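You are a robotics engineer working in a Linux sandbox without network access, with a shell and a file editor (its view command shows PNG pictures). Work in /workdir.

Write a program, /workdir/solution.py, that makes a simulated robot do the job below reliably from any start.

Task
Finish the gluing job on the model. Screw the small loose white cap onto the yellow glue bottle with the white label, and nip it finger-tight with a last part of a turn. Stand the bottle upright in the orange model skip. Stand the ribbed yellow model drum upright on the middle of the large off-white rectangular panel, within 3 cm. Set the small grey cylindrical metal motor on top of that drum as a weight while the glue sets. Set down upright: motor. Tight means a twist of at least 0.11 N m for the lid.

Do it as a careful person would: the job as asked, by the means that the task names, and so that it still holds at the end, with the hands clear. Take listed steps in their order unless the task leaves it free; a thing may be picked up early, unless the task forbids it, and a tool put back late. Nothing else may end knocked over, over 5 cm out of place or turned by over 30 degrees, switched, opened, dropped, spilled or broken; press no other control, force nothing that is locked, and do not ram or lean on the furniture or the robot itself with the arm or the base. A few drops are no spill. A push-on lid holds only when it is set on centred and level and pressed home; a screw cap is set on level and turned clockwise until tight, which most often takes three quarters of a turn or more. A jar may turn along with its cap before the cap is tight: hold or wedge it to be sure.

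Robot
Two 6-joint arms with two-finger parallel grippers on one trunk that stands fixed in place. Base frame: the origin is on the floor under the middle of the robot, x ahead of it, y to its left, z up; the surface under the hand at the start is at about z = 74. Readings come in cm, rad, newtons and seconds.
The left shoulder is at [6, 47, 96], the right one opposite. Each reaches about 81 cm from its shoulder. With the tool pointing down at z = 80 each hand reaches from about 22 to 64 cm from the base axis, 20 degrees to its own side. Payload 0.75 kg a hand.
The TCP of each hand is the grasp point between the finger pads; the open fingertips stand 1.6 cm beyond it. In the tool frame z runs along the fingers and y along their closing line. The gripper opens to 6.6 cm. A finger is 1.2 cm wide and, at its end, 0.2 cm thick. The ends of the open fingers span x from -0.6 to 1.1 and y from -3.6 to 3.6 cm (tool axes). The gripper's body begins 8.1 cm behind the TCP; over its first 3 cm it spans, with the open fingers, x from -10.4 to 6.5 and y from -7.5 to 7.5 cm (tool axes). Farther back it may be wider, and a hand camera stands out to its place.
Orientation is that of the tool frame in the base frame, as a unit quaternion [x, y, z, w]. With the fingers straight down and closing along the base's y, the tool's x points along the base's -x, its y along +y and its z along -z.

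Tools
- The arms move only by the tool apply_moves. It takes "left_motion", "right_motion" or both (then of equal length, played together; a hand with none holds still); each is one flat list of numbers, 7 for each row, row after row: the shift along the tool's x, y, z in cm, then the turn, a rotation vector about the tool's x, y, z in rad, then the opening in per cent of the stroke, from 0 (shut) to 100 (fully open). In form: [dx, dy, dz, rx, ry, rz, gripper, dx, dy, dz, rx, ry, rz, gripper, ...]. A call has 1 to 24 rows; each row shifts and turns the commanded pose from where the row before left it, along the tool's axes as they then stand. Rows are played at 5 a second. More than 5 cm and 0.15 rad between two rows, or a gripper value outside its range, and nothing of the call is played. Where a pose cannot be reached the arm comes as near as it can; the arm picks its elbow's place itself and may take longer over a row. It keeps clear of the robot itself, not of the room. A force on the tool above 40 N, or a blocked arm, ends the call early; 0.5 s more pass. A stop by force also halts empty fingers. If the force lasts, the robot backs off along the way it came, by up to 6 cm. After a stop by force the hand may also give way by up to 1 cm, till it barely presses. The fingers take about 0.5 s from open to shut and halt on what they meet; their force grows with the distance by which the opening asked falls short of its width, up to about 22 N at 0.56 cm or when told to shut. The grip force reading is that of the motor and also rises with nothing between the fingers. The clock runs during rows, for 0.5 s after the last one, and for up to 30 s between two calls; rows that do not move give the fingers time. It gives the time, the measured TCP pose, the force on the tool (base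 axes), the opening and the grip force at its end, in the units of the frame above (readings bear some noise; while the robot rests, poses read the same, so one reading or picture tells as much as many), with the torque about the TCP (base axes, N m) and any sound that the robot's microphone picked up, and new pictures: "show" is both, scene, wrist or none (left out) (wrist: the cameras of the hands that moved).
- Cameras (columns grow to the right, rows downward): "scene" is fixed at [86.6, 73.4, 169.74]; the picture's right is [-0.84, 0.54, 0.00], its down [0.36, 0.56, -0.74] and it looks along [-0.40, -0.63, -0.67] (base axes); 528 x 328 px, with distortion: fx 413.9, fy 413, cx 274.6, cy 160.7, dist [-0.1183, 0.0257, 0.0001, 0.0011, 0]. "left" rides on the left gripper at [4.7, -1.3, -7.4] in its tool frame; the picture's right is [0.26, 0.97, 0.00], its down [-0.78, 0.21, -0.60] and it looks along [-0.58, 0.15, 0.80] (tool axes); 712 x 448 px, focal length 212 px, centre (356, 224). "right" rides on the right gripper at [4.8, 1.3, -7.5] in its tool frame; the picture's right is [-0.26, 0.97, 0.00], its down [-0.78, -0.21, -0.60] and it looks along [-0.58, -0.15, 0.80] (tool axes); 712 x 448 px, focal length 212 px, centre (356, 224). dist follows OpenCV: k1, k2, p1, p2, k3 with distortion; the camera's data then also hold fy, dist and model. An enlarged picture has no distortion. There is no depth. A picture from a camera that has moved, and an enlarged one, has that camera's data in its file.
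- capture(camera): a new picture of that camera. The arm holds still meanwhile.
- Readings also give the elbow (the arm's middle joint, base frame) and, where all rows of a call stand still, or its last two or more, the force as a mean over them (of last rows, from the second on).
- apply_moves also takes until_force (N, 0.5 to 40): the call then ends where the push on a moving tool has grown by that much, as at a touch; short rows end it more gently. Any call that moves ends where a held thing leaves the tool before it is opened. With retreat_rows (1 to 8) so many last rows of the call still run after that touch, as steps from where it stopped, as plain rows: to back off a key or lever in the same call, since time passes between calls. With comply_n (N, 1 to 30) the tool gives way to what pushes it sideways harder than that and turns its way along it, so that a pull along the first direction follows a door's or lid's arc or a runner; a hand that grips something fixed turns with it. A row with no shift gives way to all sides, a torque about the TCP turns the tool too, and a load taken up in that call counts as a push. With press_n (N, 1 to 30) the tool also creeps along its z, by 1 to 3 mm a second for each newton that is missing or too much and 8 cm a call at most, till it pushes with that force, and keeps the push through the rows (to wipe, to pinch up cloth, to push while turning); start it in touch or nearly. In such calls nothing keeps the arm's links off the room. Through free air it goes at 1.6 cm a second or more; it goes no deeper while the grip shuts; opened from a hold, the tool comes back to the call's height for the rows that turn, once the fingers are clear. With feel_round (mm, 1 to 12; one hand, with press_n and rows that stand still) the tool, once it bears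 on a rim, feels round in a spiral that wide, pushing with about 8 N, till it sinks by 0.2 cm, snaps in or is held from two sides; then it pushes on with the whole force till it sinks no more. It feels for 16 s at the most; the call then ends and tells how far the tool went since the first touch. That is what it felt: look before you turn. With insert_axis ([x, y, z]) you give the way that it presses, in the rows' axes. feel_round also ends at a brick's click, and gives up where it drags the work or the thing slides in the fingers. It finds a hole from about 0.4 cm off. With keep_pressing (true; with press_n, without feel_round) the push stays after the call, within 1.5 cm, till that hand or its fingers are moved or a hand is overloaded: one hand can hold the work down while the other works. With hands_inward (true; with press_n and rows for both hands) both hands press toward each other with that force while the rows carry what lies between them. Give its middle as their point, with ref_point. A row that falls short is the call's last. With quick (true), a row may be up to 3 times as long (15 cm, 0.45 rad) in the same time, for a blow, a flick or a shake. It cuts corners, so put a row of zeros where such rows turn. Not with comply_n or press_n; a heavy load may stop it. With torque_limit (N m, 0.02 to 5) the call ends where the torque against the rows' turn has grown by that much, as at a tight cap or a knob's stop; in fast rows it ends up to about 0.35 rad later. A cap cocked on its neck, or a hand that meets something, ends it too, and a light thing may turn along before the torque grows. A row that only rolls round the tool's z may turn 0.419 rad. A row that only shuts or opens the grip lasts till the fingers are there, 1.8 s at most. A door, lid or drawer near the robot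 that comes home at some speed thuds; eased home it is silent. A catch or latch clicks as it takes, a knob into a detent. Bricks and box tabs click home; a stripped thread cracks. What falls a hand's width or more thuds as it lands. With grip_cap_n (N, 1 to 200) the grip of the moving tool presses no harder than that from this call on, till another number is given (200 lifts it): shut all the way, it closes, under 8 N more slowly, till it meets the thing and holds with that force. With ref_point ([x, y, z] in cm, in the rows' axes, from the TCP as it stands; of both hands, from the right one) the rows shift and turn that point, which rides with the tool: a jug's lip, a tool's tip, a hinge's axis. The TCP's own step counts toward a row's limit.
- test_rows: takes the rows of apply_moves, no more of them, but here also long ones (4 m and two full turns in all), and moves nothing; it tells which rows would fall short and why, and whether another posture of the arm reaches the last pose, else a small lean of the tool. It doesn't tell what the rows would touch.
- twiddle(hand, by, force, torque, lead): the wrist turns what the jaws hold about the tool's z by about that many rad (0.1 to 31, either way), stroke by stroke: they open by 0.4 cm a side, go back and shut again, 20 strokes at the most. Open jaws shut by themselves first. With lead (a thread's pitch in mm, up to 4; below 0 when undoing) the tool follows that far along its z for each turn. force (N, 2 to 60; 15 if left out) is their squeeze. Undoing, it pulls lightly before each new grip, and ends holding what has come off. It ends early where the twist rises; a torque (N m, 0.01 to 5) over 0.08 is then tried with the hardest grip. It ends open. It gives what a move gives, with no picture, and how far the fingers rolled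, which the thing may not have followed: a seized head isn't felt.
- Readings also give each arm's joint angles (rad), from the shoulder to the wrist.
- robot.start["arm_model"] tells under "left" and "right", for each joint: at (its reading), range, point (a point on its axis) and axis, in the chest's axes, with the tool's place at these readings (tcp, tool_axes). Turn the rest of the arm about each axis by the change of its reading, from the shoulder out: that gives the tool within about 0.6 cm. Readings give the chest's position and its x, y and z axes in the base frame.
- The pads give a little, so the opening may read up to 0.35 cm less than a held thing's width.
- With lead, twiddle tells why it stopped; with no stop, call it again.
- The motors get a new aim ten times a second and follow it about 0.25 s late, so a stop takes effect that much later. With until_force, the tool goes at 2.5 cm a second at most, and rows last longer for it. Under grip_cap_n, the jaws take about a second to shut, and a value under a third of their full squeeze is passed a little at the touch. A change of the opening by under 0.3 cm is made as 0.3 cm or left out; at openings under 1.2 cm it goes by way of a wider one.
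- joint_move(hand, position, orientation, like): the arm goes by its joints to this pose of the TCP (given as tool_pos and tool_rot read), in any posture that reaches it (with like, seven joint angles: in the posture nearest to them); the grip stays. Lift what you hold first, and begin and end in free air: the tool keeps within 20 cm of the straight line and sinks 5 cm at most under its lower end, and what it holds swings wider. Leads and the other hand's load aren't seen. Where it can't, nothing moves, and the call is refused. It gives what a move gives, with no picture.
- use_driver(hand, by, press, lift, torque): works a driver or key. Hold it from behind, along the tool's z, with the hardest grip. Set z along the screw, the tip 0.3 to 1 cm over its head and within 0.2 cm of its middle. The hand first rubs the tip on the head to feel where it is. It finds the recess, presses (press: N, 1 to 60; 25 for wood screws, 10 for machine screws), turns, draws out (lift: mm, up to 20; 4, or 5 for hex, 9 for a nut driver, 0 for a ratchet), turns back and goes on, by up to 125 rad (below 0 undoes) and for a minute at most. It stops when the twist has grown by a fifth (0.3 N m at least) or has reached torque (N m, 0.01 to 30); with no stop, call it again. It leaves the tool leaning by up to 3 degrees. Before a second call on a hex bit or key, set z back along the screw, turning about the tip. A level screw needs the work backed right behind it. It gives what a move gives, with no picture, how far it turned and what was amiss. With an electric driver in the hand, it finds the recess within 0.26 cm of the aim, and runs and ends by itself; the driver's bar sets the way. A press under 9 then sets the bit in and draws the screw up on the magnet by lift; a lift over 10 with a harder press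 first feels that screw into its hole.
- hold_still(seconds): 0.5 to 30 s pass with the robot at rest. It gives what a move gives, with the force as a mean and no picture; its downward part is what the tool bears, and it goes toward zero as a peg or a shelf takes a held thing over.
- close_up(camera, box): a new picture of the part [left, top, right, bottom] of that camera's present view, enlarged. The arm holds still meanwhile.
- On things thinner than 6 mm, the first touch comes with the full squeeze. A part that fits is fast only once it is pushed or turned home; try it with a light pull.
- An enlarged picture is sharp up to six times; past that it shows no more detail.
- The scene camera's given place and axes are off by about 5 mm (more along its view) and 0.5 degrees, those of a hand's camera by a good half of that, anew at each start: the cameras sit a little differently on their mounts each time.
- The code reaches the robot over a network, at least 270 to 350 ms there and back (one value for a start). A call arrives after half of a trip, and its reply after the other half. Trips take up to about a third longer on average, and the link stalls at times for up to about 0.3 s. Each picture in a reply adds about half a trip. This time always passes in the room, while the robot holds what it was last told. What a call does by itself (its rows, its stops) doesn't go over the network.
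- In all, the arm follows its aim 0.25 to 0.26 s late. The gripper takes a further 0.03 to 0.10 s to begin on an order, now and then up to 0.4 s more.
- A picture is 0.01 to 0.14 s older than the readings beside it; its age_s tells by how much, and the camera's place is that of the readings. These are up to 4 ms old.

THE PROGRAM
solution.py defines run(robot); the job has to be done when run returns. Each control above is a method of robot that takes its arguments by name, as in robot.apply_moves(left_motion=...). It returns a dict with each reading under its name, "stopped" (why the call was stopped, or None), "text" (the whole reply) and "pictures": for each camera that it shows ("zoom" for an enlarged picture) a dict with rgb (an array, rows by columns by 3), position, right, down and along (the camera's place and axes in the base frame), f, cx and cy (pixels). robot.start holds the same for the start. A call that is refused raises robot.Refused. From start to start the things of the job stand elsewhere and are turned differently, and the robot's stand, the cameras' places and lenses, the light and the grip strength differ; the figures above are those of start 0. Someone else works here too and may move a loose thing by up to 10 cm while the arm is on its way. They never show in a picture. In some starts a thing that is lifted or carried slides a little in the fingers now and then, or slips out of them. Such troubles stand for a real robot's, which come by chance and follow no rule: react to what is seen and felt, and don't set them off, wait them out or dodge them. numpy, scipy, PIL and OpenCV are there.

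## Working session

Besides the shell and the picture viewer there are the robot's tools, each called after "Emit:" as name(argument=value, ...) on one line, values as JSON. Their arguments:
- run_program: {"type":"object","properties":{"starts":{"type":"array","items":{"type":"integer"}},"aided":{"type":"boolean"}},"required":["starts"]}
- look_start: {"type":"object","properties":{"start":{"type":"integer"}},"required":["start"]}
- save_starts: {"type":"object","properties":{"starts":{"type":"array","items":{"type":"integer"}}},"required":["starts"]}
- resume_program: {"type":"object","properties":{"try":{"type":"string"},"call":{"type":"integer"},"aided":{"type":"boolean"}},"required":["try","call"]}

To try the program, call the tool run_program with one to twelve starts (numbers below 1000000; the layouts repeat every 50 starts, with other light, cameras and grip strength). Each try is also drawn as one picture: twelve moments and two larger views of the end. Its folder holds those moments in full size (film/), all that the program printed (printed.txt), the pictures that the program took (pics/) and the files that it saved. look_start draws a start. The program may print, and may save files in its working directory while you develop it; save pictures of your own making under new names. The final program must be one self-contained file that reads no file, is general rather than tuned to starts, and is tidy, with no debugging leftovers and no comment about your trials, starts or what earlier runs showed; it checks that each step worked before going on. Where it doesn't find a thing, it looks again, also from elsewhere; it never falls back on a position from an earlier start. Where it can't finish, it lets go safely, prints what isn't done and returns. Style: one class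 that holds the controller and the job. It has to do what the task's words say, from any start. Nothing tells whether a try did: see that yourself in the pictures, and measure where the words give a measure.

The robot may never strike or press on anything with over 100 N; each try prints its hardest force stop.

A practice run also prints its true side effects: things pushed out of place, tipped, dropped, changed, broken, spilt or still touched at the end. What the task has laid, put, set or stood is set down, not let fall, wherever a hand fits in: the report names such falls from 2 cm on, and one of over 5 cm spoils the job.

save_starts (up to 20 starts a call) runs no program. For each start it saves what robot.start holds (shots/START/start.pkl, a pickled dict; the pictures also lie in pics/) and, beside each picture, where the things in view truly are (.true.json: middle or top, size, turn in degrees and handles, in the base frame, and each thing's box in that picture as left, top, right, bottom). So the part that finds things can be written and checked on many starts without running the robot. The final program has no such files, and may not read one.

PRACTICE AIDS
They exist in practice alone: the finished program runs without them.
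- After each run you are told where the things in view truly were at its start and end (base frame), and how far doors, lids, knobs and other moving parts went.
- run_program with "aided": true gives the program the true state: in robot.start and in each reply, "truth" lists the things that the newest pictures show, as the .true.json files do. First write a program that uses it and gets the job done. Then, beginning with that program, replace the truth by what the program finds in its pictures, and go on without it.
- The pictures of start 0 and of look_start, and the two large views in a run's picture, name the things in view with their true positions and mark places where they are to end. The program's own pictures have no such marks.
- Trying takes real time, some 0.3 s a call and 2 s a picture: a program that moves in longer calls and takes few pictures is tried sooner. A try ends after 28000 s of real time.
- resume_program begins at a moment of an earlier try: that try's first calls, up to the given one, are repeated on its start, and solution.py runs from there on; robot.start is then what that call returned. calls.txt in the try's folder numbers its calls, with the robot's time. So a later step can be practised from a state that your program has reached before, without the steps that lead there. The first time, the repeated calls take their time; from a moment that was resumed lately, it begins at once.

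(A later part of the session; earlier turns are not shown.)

```bash
cd /workdir && ls && wc -l src/*.py && cat src/a_head.py src/b_arm.py
```

```text
__pycache__
build.sh
calib1.py
calib2.py
colstat.py
dev.py
devlib.py
ed.py
fing.py
fing2.py
fing3.py
job.py
loads.py
mont.py
mont_s.py
offl.py
ortho.py
pics
reg.py
runs
shots
solution.py
src
start0
t1.py
t10.py
t11.py
t12.py
t13.py
t2.py
t3.py
t4.py
t5.py
t6.py
t7.py
t8.py
t9.py
tab.py
v
  112 src/a_head.py
  106 src/b_arm.py
  192 src/c_view.py
  177 src/d_thing.py
   91 src/e_plan.py
  263 src/g_ctrl.py
  193 src/h_job.py
  166 src/i_cap.py
   75 src/j_main.py
 1375 total
"""Cap the glue bottle, stand it in the skip, and stack drum and motor on the panel.

The readings of the hands are some degrees and millimetres off, so all work is done in the frame of
a map of the bench top: each hand picture is matched to the bench's texture, which gives the hand's
true pose, and the things are measured by fitting their outlines in those pictures.
Lengths are in cm, angles in rad.
"""
import functools
import itertools
import math
from types import SimpleNamespace

import cv2
import numpy as np
from scipy import ndimage
from scipy.optimize import least_squares, minimize
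from scipy.spatial.transform import Rotation

BENCH_Z = 74.0
UP = np.array([0.0, 0.0, 1.0])
WORK_MIDDLE = np.array([42.0, 0.0, BENCH_Z])

# The map of the bench top: its corner, the side of a cell and the number of cells.
MAP_CORNER = np.array([16.0, -48.0])
MAP_CELL = 0.125
MAP_SHAPE = (480, 768)
BENCH_TINT = np.array([1.08, 1.01, 0.91])

# The arms. JOINT_PLAY is how far friction lets each joint trail its aim, SAG how far weight pulls it past.
JOINTS = [0, 1, 3, 4, 5, 6]
JOINT_PLAY = np.array([0.002, 0.02, 0.008, 0.003, 0.004, 0.002])
SAG = np.array([0.0, 0.015, 0.005, 0.0, 0.0, 0.0])
POSE_ERROR = np.array([0.03, 0.012, 0.012, 0.04, 0.04, 0.02, 0.6, 0.6, 0.4, 0.008, 0.008, 0.008])
STROKE = 6.6
FINGERTIP = 1.55
ARM_LENGTH = 60.6
WRIST_LENGTH = 20.0

# The point of the pads, in the tool's frame, that is put on a thing's axis, and the rest of the hand.
PAD_POINT = np.array([0.15, 0.0, 0.8])
HAND_BOXES = [((-3.5, -7.8, -10.5), (3.1, 7.8, -6.9)), ((-11.2, -2.4, -13.8), (-3.2, 2.4, -9.2)),
              ((2.8, -2.9, -10.0), (6.7, 2.9, -6.4)), ((-3.6, -3.6, -25.0), (3.6, 3.6, -10.0))]
LEANS = np.radians([0, 10, 20, 28, 35, 42])
SWINGS = np.radians(sorted(range(-90, 91, 15), key=abs))
MARGINS = (0.6, 1.4, 2.4)

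# Places of the left hand, mirrored for the right one: at rest, and to look at the bench (x, y, lean).
PARK = np.array([24.0, 40.0, 100.0])
LOOKOUTS = [(27, 9, 0.0), (36, 24, 0.0), (44, 11, 0.15)]
LOOKOUT_Z = 102.0
SCENE_TILES = list(itertools.product([(21, 45), (43, 66)], [(-38, -11), (-13, 13), (11, 38)]))
FOUND = 0.55
CARRY_HEIGHT = 1.6
SKIP_FLOOR = 0.4
RELAY_COST = 2.5

# Capping: how the other hand holds the bottle, and how far the cap's hand may roll beside it.
HOLD_LEAN = math.radians(79)
HOLD_HEIGHT = 6.0
NECK_TOP = 9.8
CAP_DEPTH = 1.0
FREE_ROLL = 0.6
STOP_TORQUE = 0.15
NIP_TORQUE = 0.24

# Edges of a finger as the hand's camera sees them, with y counted outward from the pad's tip:
# two ends, and the stretch between them that is in view.
PAD_EDGES = [((-0.1, 0.0, 1.55), (-2.47, 0.66, -4.97), 0.03, 0.95, 24),
             ((0.91, 0.0, 1.55), (-0.1, 0.0, 1.55), 0.15, 0.85, 8)]
NEAR_BACK_EDGE = ((0.91, 0.16, 1.55), (1.61, 2.31, -2.9), 0.05, 0.7, 16)
FAR_BACK_EDGE = ((0.91, 0.05, 1.55), (1.54, 2.77, -2.78), 0.05, 0.7, 16)
# Sections through a finger: z, x from and to, y from and to.
FINGER_SECTIONS = [(1.55, -0.1, 0.9, 0.0, 0.2), (-3.0, -1.8, 1.6, 0.45, 2.4), (-4.4, -2.4, 1.9, 0.6, 2.8),
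                   (-5.4, -3.0, 2.4, 0.65, 3.0), (-7.0, -3.0, 2.2, 0.7, 2.9), (-8.1, -2.6, 2.0, 0.7, 2.9)]


def turn(vector):
    """The rotation matrix of a rotation vector."""
    angle = math.sqrt(float(np.dot(vector, vector)))
    if angle < 1e-12:
        return np.eye(3)
    x, y, z = np.asarray(vector) / angle
    cross = np.array([[0, -z, y], [z, 0, -x], [-y, x, 0]])
    return np.eye(3) + math.sin(angle) * cross + (1 - math.cos(angle)) * cross @ cross


def turn_vector(matrix):
    return Rotation.from_matrix(matrix).as_rotvec()


def norm(vectors):
    return np.linalg.norm(vectors, axis=-1)


def ramp(values, low, high):
    return np.clip((values - low) / (high - low), 0.0, 1.0)


def wrap(angle):
    return (angle + math.pi) % (2 * math.pi) - math.pi


def on_bench(xy, height=0.0):
    xy = np.asarray(xy, float)[..., :2]
    return np.concatenate([xy, np.full(xy.shape[:-1] + (1,), BENCH_Z + height)], axis=-1)


def tool_axes(yaw, lean=0.0):
    """Fingers leaning from straight down toward the direction yaw, with a level closing line."""
    x, y, down, out = math.cos(yaw), math.sin(yaw), math.cos(lean), math.sin(lean)
    return np.array([[-x * down, -y, x * out], [-y * down, x, y * out], [-out, 0, -down]])


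# ---------------------------------------------------------------------------------------------
# Arms

def make_arm(name, start):
    model = start["arm_model"][name]
    chest, chest_axes = np.array(start["chest position"]), np.array(start["chest axes"])
    axes = np.array(model["axis"])[JOINTS] @ chest_axes
    points = chest + np.array(model["point"])[JOINTS] @ chest_axes
    return SimpleNamespace(
        name=name, side=1 if name == "left" else -1,
        rest=np.array(model["at"])[JOINTS], limits=np.array(model["range"])[JOINTS] + [[0.1, -0.1]],
        axes=axes / norm(axes)[:, None], points=points, shoulder=points[1],
        tcp=chest + np.array(model["tcp"]) @ chest_axes,
        tcp_axes=Rotation.from_matrix((np.array(model["tool_axes"]) @ chest_axes).T).as_matrix(),
        error=np.zeros(12), error_cov=np.diag(POSE_ERROR ** 2), seen_at=None,
        q=None, play=np.zeros(6), band=JOINT_PLAY, opening=STROKE, width=STROKE, camera=None, camera_axes=None,
        held=None, grasp=None, load=None, load_axes=None)


def read_pose(arm, q):
    """Position, axes and Jacobian of the tool as the motors would report them."""
    spin, shift, points, axes = np.eye(3), np.zeros(3), [], []
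    for point, axis, angle in zip(arm.points, arm.axes, q - arm.rest):
        points.append(spin @ point + shift)
        axes.append(spin @ axis)
        step = turn(axis * angle)
        spin, shift = spin @ step, shift + spin @ (point - step @ point)
    position, axes = spin @ arm.tcp + shift, np.array(axes)
    return position, spin @ arm.tcp_axes, np.vstack([np.cross(axes, position - points).T, axes.T])


def true_pose(arm, q):
    """The same in the map's frame, with the estimated joint offsets and shift of the frame."""
    position, axes, jacobian = read_pose(arm, q + arm.error[:6])
    spin = turn(arm.error[9:])
    return WORK_MIDDLE + spin @ (position - WORK_MIDDLE) + arm.error[6:9], spin @ axes, jacobian


def solve_joints(arm, position, axes, q):
    """Joint angles near q for a true pose. The turn about the vertical gives way a little, so that
    a straight wrist need not spin round."""
    weights = np.array([10, 10, 10, 100, 100, 10.0])
    calm = np.array([0, 0, 0, 1.5, 0, 0])
    q = q.copy()
    for _ in range(40):
        now, now_axes, jacobian = true_pose(arm, q)
        miss = np.r_[position - now, turn_vector(axes @ now_axes.T)] * weights
        jacobian = jacobian * weights[:, None]
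        step = np.linalg.solve(jacobian.T @ jacobian + np.diag(calm ** 2 + 0.5), jacobian.T @ miss - calm ** 2 * q)
        q = np.clip(q + step / max(1.0, np.abs(step).max() / 0.25), *arm.limits.T)
        if np.abs(step).max() < 1e-4:
            break
    return q


def learn_pose(arm, view, view_cov):
    """Kalman update of the arm's error from the measured pose of its camera."""
    position = true_pose(arm, arm.q)[0]
    moved = 1.0 if arm.seen_at is None else min(1.0, 0.15 + norm(position - arm.seen_at) / 15)
    arm.error_cov = arm.error_cov + np.diag(np.r_[[0.003] * 6, [0.12] * 3, [0.001] * 3] ** 2) * moved
    arm.seen_at = position
    before = arm.error.copy()
    for _ in range(3):
        position, axes, jacobian = true_pose(arm, arm.q)
        lever = axes @ arm.camera
        slope = np.zeros((6, 12))
        slope[:3, :6] = jacobian[:3] + np.cross(jacobian[3:].T, lever).T
        slope[3:, :6] = jacobian[3:]
        slope[:3, 6:9] = slope[3:, 9:] = np.eye(3)
        slope[:3, 9:] = np.cross(np.eye(3), position + lever - WORK_MIDDLE).T
        miss = np.r_[view.position - position - lever, turn_vector(view.axes @ (axes @ arm.camera_axes).T)]
        gain = arm.error_cov @ slope.T @ np.linalg.inv(slope @ arm.error_cov @ slope.T + view_cov)
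        arm.error = before + gain @ (miss + slope @ (arm.error - before))
    arm.error_cov = (np.eye(12) - gain @ slope) @ arm.error_cov


def rows_along(arm, joint_path):
    """Rows that lead the joints along a path, each aimed ahead by its friction. Also gives that lead at
    the end, and how far each joint has by then gone in its last direction."""
    q, play, run, rows = arm.q, arm.play, np.zeros(6), []
    position, axes, _ = read_pose(arm, q + play)
    for goal in joint_path:
        run = np.where(run * (goal - q) < 0, 0, run) + goal - q
        q, play = goal, play + (arm.band * np.sign(run) - play) * ramp(np.abs(run), 0.0005, 0.002)
        new_position, new_axes, _ = read_pose(arm, q + play)
        shift, spin = new_position - position, turn_vector(axes.T @ new_axes)
        parts = int(max(norm(shift) / 4.8, norm(spin) / 0.145)) + 1
        for part in range(parts):
            rows.append([*(shift / parts) @ axes @ turn(spin * part / parts), *(spin / parts)])
        position, axes = new_position, new_axes
    return rows, play, run


def eased(length):
    """Fractions of a way that is so many full steps long, with a gentle start and stop."""
    count = max(1, math.ceil(length + min(2.0, length)))
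    steps = np.minimum(np.minimum(np.arange(count) + 1, count - np.arange(count)), 3.0)
    return np.cumsum(steps) / steps.sum()


def finger_corners(width):
    """For each finger the corners of its sections, in the tool's frame."""
    return [np.array([[[x, side * (width / 2 + y), z] for x in (x0, x1) for y in (y0, y1)]
                      for z, x0, x1, y0, y1 in FINGER_SECTIONS]) for side in (-1, 1)]
```

```bash
cd /workdir && cat src/c_view.py src/d_thing.py
```

```text
# ---------------------------------------------------------------------------------------------
# Pictures and the map of the bench

def make_view(picture, axes=None, position=None):
    """An undistorted picture with its camera; axes has the columns right, down and along."""
    if axes is None:
        axes = Rotation.from_matrix(np.array([picture[key] for key in ("right", "down", "along")]).T).as_matrix()
        position = np.array(picture["position"], float)
    rgb = np.ascontiguousarray(picture["rgb"])
    return SimpleNamespace(rgb=rgb, axes=axes, position=position, f=float(picture["f"]),
                           centre=np.array([picture["cx"], picture["cy"]]) - 0.5,
                           size=np.array(rgb.shape[1::-1]), clear=np.ones(rgb.shape[:2], np.uint8),
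                           bench=None, colours=None)


def project(view, points):
    local = (points - view.position) @ view.axes
    depth = np.where(local[..., 2:] > 0.2, local[..., 2:], 1e-3)
    return np.clip(view.f * local[..., :2] / depth + view.centre, -2e4, 2e4)


def sample(image, pixels, nearest=False):
    """Values of an image at any array of pixel positions; zero outside it."""
    flat = pixels.reshape(-1, 2).astype(np.float32)
    rows = len(flat) // 1024 + 1
    grid = np.zeros((rows * 1024, 2), np.float32)
    grid[:len(flat)] = flat
    values = cv2.remap(image, grid.reshape(rows, 1024, 2), None, cv2.INTER_NEAREST if nearest else cv2.INTER_LINEAR)
    return values.reshape((rows * 1024,) + image.shape[2:])[:len(flat)].reshape(pixels.shape[:-1] + image.shape[2:])


def blank_out(mask, view, points, margin):
    """Clear the part of a mask that a convex body covers in a view."""
    points = points[(points - view.position) @ view.axes[:, 2] > 0.5]
    if len(points) >= 3:
        hull = cv2.convexHull(project(view, points).astype(np.int32))
        cv2.fillConvexPoly(mask, hull, 0)
        cv2.polylines(mask, [hull], True, 0, max(1, int(2 * margin)))


def zoom_box(pixels, size):
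    """The box of an enlarged picture that holds these pixels."""
    half = size / 2 * np.clip((np.ptp(pixels, axis=0) / size).max(), 1 / 6, 1 / 1.5)
    middle = np.clip((pixels.min(0) + pixels.max(0)) / 2, half, size - half)
    return [int(round(value)) for value in (*(middle - half), *(middle + half))]


def map_points(cells):
    return on_bench(MAP_CORNER + MAP_CELL * np.asarray(cells))


def bench_texture(view):
    """The view's bench texture on the cells of the map, and how well it is seen at each."""
    if view.bench is None:
        smooth = cv2.GaussianBlur(view.rgb, (0, 0), 1.2).astype(np.float32)
        value = smooth.max(2)
        other = ((value - smooth.min(2)) / (value + 15) > 0.33) | (value > 160)
        other = cv2.morphologyEx(other.astype(np.uint8), cv2.MORPH_OPEN, np.ones((5, 5), np.uint8))
        bare = (1 - cv2.dilate(other, np.ones((7, 7), np.uint8))) * view.clear
        bare[:2], bare[-2:], bare[:, :2], bare[:, -2:] = 0, 0, 0, 0
        view.bench = np.log(view.rgb.astype(np.float32).mean(2) + 8), bare.astype(np.float32)
    corner = np.c_[MAP_CELL * np.eye(3)[:, :2], map_points([0, 0]) - view.position]
    lens = np.array([[view.f, 0, view.centre[0]], [0, view.f, view.centre[1]], [0, 0, 1]])
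    to_pixels = (lens @ view.axes.T @ corner)[:, [1, 0, 2]]
    shade, bare = (cv2.warpPerspective(image, to_pixels, MAP_SHAPE[::-1], flags=flag | cv2.WARP_INVERSE_MAP)
                   for image, flag in zip(view.bench, (cv2.INTER_LINEAR, cv2.INTER_NEAREST)))
    row, column = np.ogrid[:MAP_SHAPE[0], :MAP_SHAPE[1]]
    depth = np.maximum(to_pixels[2, 0] * column + to_pixels[2, 1] * row + to_pixels[2, 2], 1e-3)
    detail = MAP_CELL * view.f * np.sqrt((view.position[2] - BENCH_Z) / depth ** 3)
    bare *= (depth > 1) & (detail > 0.22)
    fine, coarse = (cv2.GaussianBlur(shade * bare, (0, 0), width) / (cv2.GaussianBlur(bare, (0, 0), width) + 1e-4)
                    for width in (1.2, 7))
    return np.tanh((fine - coarse) * bare / 0.08), (bare * np.minimum(detail, 1.2) ** 2).astype(np.float32)


def merge_textures(layers):
    weight = sum(seen for _, seen in layers)
    return sum(texture * seen for texture, seen in layers) / np.maximum(weight, 1e-6), weight


def match_bench(bench_map, view, reach, half=14, stride=14):
    """Patches of bench that the view shares with the map: rays in the camera's frame, and map points."""
    texture, seen = bench_texture(view)
    box = (2 * half, 2 * half)
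    usable = (cv2.blur(np.float32(seen > 0), box) > 0.75) & (cv2.blur(np.float32(bench_map[1] > 0), box) > 0.45)
    pairs = []
    for i, j in itertools.product(*(range(half, size - half, stride) for size in MAP_SHAPE)):
        if not usable[i, j]:
            continue
        top, left = max(0, i - half - reach), max(0, j - half - reach)
        fit = cv2.matchTemplate(bench_map[0][top:i + half + reach, left:j + half + reach],
                                texture[i - half:i + half, j - half:j + half], cv2.TM_CCOEFF_NORMED)
        a, b = np.unravel_index(fit.argmax(), fit.shape)
        if fit[a, b] > 0.5 and 0 < a < fit.shape[0] - 1 and 0 < b < fit.shape[1] - 1:
            pairs.append([i, j, top + half + a + peak_offset(*fit[a - 1:a + 2, b]),
                          left + half + b + peak_offset(*fit[a, b - 1:b + 2])])
    pairs = np.array(pairs).reshape(-1, 4) - 0.5
    return (map_points(pairs[:, :2]) - view.position) @ view.axes, map_points(pairs[:, 2:])


def peak_offset(before, peak, after):
    return 0.5 * (before - after) / np.minimum(before - 2 * peak + after, -1e-9)


def bench_hits(rays, axes, position):
    rays = rays @ axes.T
    return position + rays * (BENCH_Z - position[2]) / np.minimum(rays[:, 2:], -1e-3)


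def register(view, bench_map, doubt):
    """Correct a view's pose by the bench's texture. doubt is how far off, in cm on the bench, it may be.
    Gives the covariance of the pose, or None, with the view unchanged, where too little matches."""
    first_axes, first_position = view.axes, view.position
    for reach in [reach for reach in (40, 10) if reach * MAP_CELL < 3 * doubt] + [4]:
        rays, points = match_bench(bench_map, view, reach)
        good = np.ones(len(rays), bool)
        if reach > 4 and len(rays) >= 12:
            hits = bench_hits(rays, view.axes, view.position)
            good = cv2.findHomography(hits[:, :2], points[:, :2], cv2.RANSAC, 0.3, maxIters=4000)[1].ravel() > 0
        if good.sum() < 12:
            break

        def misses(change):
            hits = bench_hits(rays[good], turn(change[3:]) @ view.axes, view.position + change[:3])
            return np.r_[(hits - points[good])[:, :2].ravel() / 0.06, change[:3] / doubt, change[3:] * 30 / doubt]
        result = least_squares(misses, np.zeros(6), loss="cauchy")
        view.axes, view.position = turn(result.x[3:]) @ view.axes, view.position + result.x[:3]
        close = norm((bench_hits(rays, view.axes, view.position) - points)) < 0.15
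        if reach == 4 and close.sum() >= max(12, 0.5 * len(close)):
            return 4 * np.linalg.inv(result.jac.T @ result.jac) + np.diag([0.01 ** 2] * 3 + [0.0005 ** 2] * 3)
    view.axes, view.position = first_axes, first_position
    return None


def bare_bench(scene_map, hand_views):
    """The cells of the map where two cameras agree on the bench's texture and nothing lies."""
    places = map_points(np.dstack(np.mgrid[:MAP_SHAPE[0], :MAP_SHAPE[1]]))
    layers = [bench_texture(view) for view in hand_views]
    agreed, litter = np.zeros(MAP_SHAPE, np.uint8), np.ones(MAP_SHAPE, np.float32)
    for index, view in enumerate(hand_views):
        rays, points = match_bench(merge_textures([scene_map] + layers[:index] + layers[index + 1:]), view, 4)
        agreed[cells_of(points[norm(bench_hits(rays, view.axes, view.position) - points) < 0.15])] = 1
        pixels = project(view, places)
        coloured = sample(likeness(view, ("yellow", "orange", "white")), pixels)
        litter = np.where(sample(view.clear, pixels, nearest=True), np.minimum(litter, coloured), litter)
    agreed = cv2.dilate(cv2.morphologyEx(agreed, cv2.MORPH_CLOSE, np.ones((31, 31))), np.ones((15, 15)))
    return agreed * (cv2.blur(litter, (6, 6)) < 0.3)


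def scene_tilt(scene, bench_map, hand_views):
    """The turn of the scene camera by which its view of the bench best agrees with the hands' views."""
    matches = [match_bench(bench_map, view, 5) for view in hand_views]

    def misses(change):
        tilted = turn([*change[:2], 0])
        result = [change[:2] / 0.01, change[2:] / 10]
        for view, (rays, points), own in zip(hand_views, matches, change[2:].reshape(-1, 6)):
            hits = bench_hits(rays, turn(own[3:]) @ view.axes, view.position + own[:3])
            result.append((hits - bench_hits(points - scene.position, tilted, scene.position))[:, :2].ravel() / 0.06)
        return np.concatenate(result)
    change = least_squares(misses, np.zeros(2 + 6 * len(hand_views)), loss="cauchy", x_scale="jac", max_nfev=30).x
    return turn([*change[:2], 0])


def locate_camera(arm, views):
    """The camera's place in the tool's frame, from the outlines of the open fingers in its pictures."""
    points, steps = [], []
    for side in (-1, 1):
        for start, end, first, last, count in PAD_EDGES + [FAR_BACK_EDGE if side == arm.side else NEAR_BACK_EDGE]:
            start, end = (np.array(point) * [1, side, 1] + [0, side * STROKE / 2, 0] for point in (start, end))
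            points.extend(start + (end - start) * part for part in np.linspace(first, last, count))
            steps.extend([(end - start) * 0.01] * count)
    points, steps = np.array(points), np.array(steps)
    lens = SimpleNamespace(position=np.zeros(3), axes=arm.camera_axes, f=views[0].f, centre=views[0].centre)

    def contrast(slopes, places):
        pixels = project(lens, points - places[:, None])
        along = project(lens, points + steps - places[:, None]) - pixels
        across = along[..., ::-1] * [1, -1] / norm(along)[..., None]
        return sum(np.tanh(np.abs((sample(slope, pixels) * across).sum(-1)) / 0.06).mean(1) for slope in slopes)

    def slopes_at(blur):
        shades = (cv2.GaussianBlur(np.log(view.rgb.astype(np.float32).mean(2) + 8), (0, 0), blur) for view in views)
        return [np.dstack(np.gradient(shade)[::-1]) * blur for shade in shades]
    places = arm.camera + np.array(list(itertools.product(np.linspace(-1, 1, 21), repeat=3)))
    best = places[contrast(slopes_at(1.6), places).argmax()]
    slopes = slopes_at(1.0)
    result = minimize(lambda place: -contrast(slopes, place[None])[0], best, method="Nelder-Mead",
                      options={"initial_simplex": best + 0.06 * np.vstack([np.zeros(3), np.eye(3)]), "xatol": 0.003})
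    return result.x



# ---------------------------------------------------------------------------------------------
# Finding and measuring the things

def lathe(*profile):
    """The corners of a round, convex part, from pairs of height and radius."""
    angles = np.linspace(0, 2 * math.pi, 48, endpoint=False)
    return np.array([[radius * math.cos(a), radius * math.sin(a), z] for z, radius in profile for a in angles])


def block(*levels):
    """The corners of a square-cut, convex part, from triples of height, half length and half width."""
    return np.array([[x * a, y * b, z] for z, x, y in levels for a in (-1, 1) for b in (-1, 1)])


def make_thing(name, colours, grip_height, *parts, cut=False):
    """A thing's frame has its origin in the middle of its foot. The lower rim of a cut one is no true edge."""
    corners = np.vstack(parts)
    return SimpleNamespace(name=name, colours=colours, grip_height=grip_height, parts=list(parts),
                           round=grip_height is not None, height=corners[:, 2].max(), half=corners[:, :2].max(0),
                           middle=(parts[0].min(0) + parts[0].max(0)) / 2, edges_from=corners[:, 2].min() + cut * 0.01,
                           position=None, axes=np.eye(3))


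def make_things():
    """The things of the job, and last the part of the bottle above its label."""
    shoulder = [(6.2, 2.02), (6.5, 2.02), (7.0, 1.89), (7.5, 1.47), (7.95, 1.05)]
    neck = lathe((7.9, 0.8), (NECK_TOP, 0.8))
    return [make_thing("panel", ("white",), None, block((0, 7.95, 4.95), (0.8, 7.95, 4.95))),
            make_thing("skip", ("orange", "white"), None, block((0, 4.0, 2.85), (4.5, 5.3, 3.9))),
            make_thing("drum", ("yellow",), 4.3, lathe((0, 2.1), (6.3, 2.1))),
            make_thing("bottle", ("yellow", "white"), 5.4, lathe((0, 1.77), (0.25, 2.02), *shoulder), neck),
            make_thing("motor", ("green", "white"), 3.6,
                       lathe((0, 1.84), (4.95, 1.84)), lathe((4.95, 1.1), (5.6, 0.45))),
            make_thing("cap", ("white",), 1.0, lathe((0, 1.1), (1.48, 1.1), (1.6, 1.03))),
            make_thing("neck", ("yellow",), HOLD_HEIGHT, lathe(*shoulder), neck, cut=True)]


def colour_classes(view):
    """How much each pixel looks yellow, orange, white or grey-green, judged against the bench's grey."""
    if view.colours is None:
        rgb = cv2.GaussianBlur(view.rgb, (0, 0), 0.8).astype(np.float32)
        few = rgb[::4, ::4][view.clear[::4, ::4] > 0]
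        grey = few[(np.ptp(few, axis=1) < 0.3 * few.max(1) + 4) & (few.max(1) < 130) & (few.max(1) > 20)]
        bench = np.median(grey, axis=0) if len(grey) > 200 else np.array([64, 60, 54.0])
        value = rgb.max(2)
        tint = bench / bench.mean() / BENCH_TINT
        red, green, blue = np.moveaxis(rgb / (1 + (tint - 1) * ramp(value, 255, 235)[..., None]), 2, 0)
        colour = (np.maximum(red, green) - blue) / (value + 10)
        hue = (green - blue) / np.maximum(red - blue, 1)
        view.colours = {
            "yellow": ramp(colour, 0.3, 0.45) * ramp(hue, 0.58, 0.68)
            + ramp(colour, 0.08, 0.16) * ramp(np.minimum(red, green), 225, 240),
            "orange": ramp(colour, 0.45, 0.6) * ramp(hue, 0.7, 0.6),
            "white": ramp(np.abs(colour), 0.33, 0.22) * ramp(value - bench.max(), 5, 80),
            "green": ramp((green - red) / (value + 10), -0.01, 0.03) * ramp(colour, 0.4, 0.3) * ramp(colour, 0.0, 0.04)}
        view.colours = {name: np.minimum(image, 1).astype(np.float32) for name, image in view.colours.items()}
    return view.colours


def likeness(view, colours):
    classes = colour_classes(view)
    if colours not in classes:
        classes[colours] = np.maximum.reduce([classes[name] for name in colours]) * view.clear
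    return classes[colours]


def outline(view, thing, position, axes, count=90):
    """Points, in the thing's frame, that lie on its outline in a view, and the outward normals there."""
    hulls = []
    for part in thing.parts:
        pixels = project(view, position + part @ axes.T)
        order = cv2.convexHull(pixels.astype(np.float32), returnPoints=False).ravel()
        order = np.r_[order, order[0]]
        hulls.append((part[order], pixels[order], np.diff(pixels[order], axis=0)))
    spacing = sum(norm(sides).sum() for _, _, sides in hulls) / count + 1e-6
    points, normals = [], []
    for corners, pixels, sides in hulls:
        way = np.r_[0, np.cumsum(norm(sides) + 1e-9)]
        stops = np.interp(np.arange(spacing / 2, way[-1], spacing), way, np.arange(len(way)))
        side, part = stops.astype(int), (stops % 1)[:, None]
        places = pixels[side] + sides[side] * part
        shown = np.ones(len(side), bool)
        for _, other, other_sides in hulls:
            if other is not pixels:
                offsets = places[:, None] - other[:-1]
                shown &= (offsets[..., 0] * other_sides[:, 1] > offsets[..., 1] * other_sides[:, 0]).any(1)
        points.append((corners[side] + (corners[side + 1] - corners[side]) * part)[shown])
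        normals.append((sides[side, ::-1] * [1, -1] / (norm(sides[side])[:, None] + 1e-9))[shown])
    return np.vstack(points), np.vstack(normals)


def find_edges(view, thing, position, axes, reach):
    """For points of the outline: where the edge lies along the normal (cm), how sure that is (0 to 1),
    and how the outline would follow a shift and a turn of the thing."""
    points, normals = outline(view, thing, position, axes)
    levers = points @ axes.T
    local = (position + levers - view.position) @ view.axes
    pixels = project(view, position + levers)
    shown = (local[:, 2] > 2) & (sample(view.clear, pixels, nearest=True) > 0) & (points[:, 2] >= thing.edges_from)
    levers, local, pixels, normals = levers[shown], local[shown], pixels[shown], normals[shown]
    scale = view.f / local[:, 2]
    step = np.maximum(reach * scale / 8, 0.5)[:, None]
    offsets = np.arange(-24, 25) * step
    line = pixels[:, None] + normals[:, None] * offsets[..., None]
    colour, like = sample(view.rgb, line).astype(np.float32), sample(likeness(view, thing.colours), line)
    change = norm(ndimage.gaussian_filter1d(colour, 1.2, axis=1, order=1)) * 5
    inside, outside = (ndimage.uniform_filter1d(like, 5, axis=1, origin=origin) for origin in (2, -2))
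    inside, outside = np.roll(inside, 1, axis=1), np.roll(outside, -1, axis=1)
    edge = np.sqrt(change / 60) * (change / (change + 12)) * inside * (1 - 0.8 * outside)
    edge *= ndimage.minimum_filter1d(sample(view.clear, line, nearest=True), 7, axis=1)
    peaks = (change[:, 1:-1] >= change[:, :-2]) & (change[:, 1:-1] > change[:, 2:])
    merit = edge[:, 1:-1] * peaks * np.exp(-0.5 * (np.arange(-23, 24) / 9) ** 2)
    row, best = np.arange(len(line)), merit.argmax(1) + 1
    found = offsets[row, best] + step[:, 0] * np.clip(peak_offset(*(change[row, best + i] for i in (-1, 0, 1))), -1, 1)
    pull = np.c_[normals, -(normals * local[:, :2]).sum(1) / local[:, 2]] @ view.axes.T
    middle = project(view, position + axes @ thing.middle)
    core, halo = middle + (pixels - middle) * 0.6, pixels + normals * (0.5 * scale[:, None] + 1)
    fill = np.subtract(*(sample(likeness(view, thing.colours), at).sum() / (sample(view.clear, at).sum() + 1)
                         for at in (core, halo)))
    return SimpleNamespace(fill=fill, miss=found / scale, sure=ramp(merit.max(1, initial=0), 0.03, 0.4), pixel=1 / scale,
                           slope=np.c_[pull, np.cross(levers, pull)])


def fit_outline(views, thing, position, axes, doubt, reach):
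    """The pose at which a thing's outline lies on the edges in the views. doubt is the covariance of
    the given pose; its score, from 0 to 1, is the part of the outline that the better views show."""
    change = np.zeros(6)
    for reach in [reach] + [fine for fine in (0.6, 0.35, 0.2) if fine <= reach] + [0.12, 0.12]:
        edges = [find_edges(view, thing, position + change[:3], turn(change[3:]) @ axes, reach) for view in views]
        miss, sure, pixel, slope = (np.concatenate([getattr(found, key) for found in edges])
                                    for key in ("miss", "sure", "pixel", "slope"))
        miss, noise = miss + slope @ change, np.hypot(0.7 * pixel, 0.04)
        for slack in (reach, reach / 2, reach / 4, reach / 4):
            weights = sure / noise ** 2 / (1 + (miss - slope @ change) ** 2 / (slack ** 2 + noise ** 2)) ** 2 / 8
            change = doubt @ np.linalg.solve((slope.T * weights) @ slope @ doubt + np.eye(6), slope.T @ (weights * miss))
    shown = {}
    for view, found in zip(views, edges):
        if len(found.miss) > 35:
            part = np.mean(found.sure * (np.abs(found.miss) < 0.1 + found.pixel)) * ramp(found.fill, 0.0, 0.45)
            shown[tuple(view.position)] = max(part, shown.get(tuple(view.position), 0))
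    score = np.mean(sorted(shown.values())[len(shown) // 3:]) if shown else math.nan
    return SimpleNamespace(position=position + change[:3], axes=turn(change[3:]) @ axes, score=score)


def fit_upright(views, thing, position, axes):
    return fit_outline(views, thing, position, axes, np.diag([1, 1, 0, 0, 0, 0 if thing.round else 0.2]) ** 2, 0.6)


def bodies_of(thing):
    return [thing.position + part @ thing.axes.T for part in thing.parts]


def likely_poses(views, thing, allowed):
    """Upright poses on the bench at which the views show a patch of the thing's colour and size, the best first."""
    cell = 2 * MAP_CELL
    places = map_points(np.dstack(np.mgrid[:MAP_SHAPE[0]:2, :MAP_SHAPE[1]:2]))
    span = int((norm(thing.half) + 1) / cell)
    offsets = np.dstack(np.mgrid[-span:span + 1, -span:span + 1]) * cell
    yaws = [0.0] if thing.round else np.arange(12) * math.pi / 12
    scores = np.ones((len(yaws),) + places.shape[:2])
    body = thing.parts[0]
    wide = body[body[:, 0] > 0.95 * thing.half[0], 2]
    for height in (wide.min(), wide.max()):
        pixels = [project(view, places + height * UP) for view in views]
        layer = sum(sample(likeness(view, thing.colours), at) for view, at in zip(views, pixels))
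        layer /= 0.3 + sum(sample(view.clear, at) for view, at in zip(views, pixels))
        for score, yaw in zip(scores, yaws):
            gap = (np.abs(offsets @ turn([0, 0, yaw])[:2, :2]) - thing.half).max(-1)
            gap = norm(offsets) - thing.half[0] if thing.round else gap
            inside, ring = gap < 0, (gap > 0.2) & (gap < 1)
            np.minimum(score, cv2.filter2D(layer, -1, inside / inside.sum() - ring / ring.sum()), out=score)
    best = scores.max(0)
    peaks = np.argwhere((best == ndimage.maximum_filter(best, 7)) & (best > 0.04) & allowed(places))
    peaks = sorted(map(tuple, peaks), key=lambda peak: -best[peak])
    return [(places[peak], turn([0, 0, yaws[scores[:, peak[0], peak[1]].argmax()]])) for peak in peaks]
```

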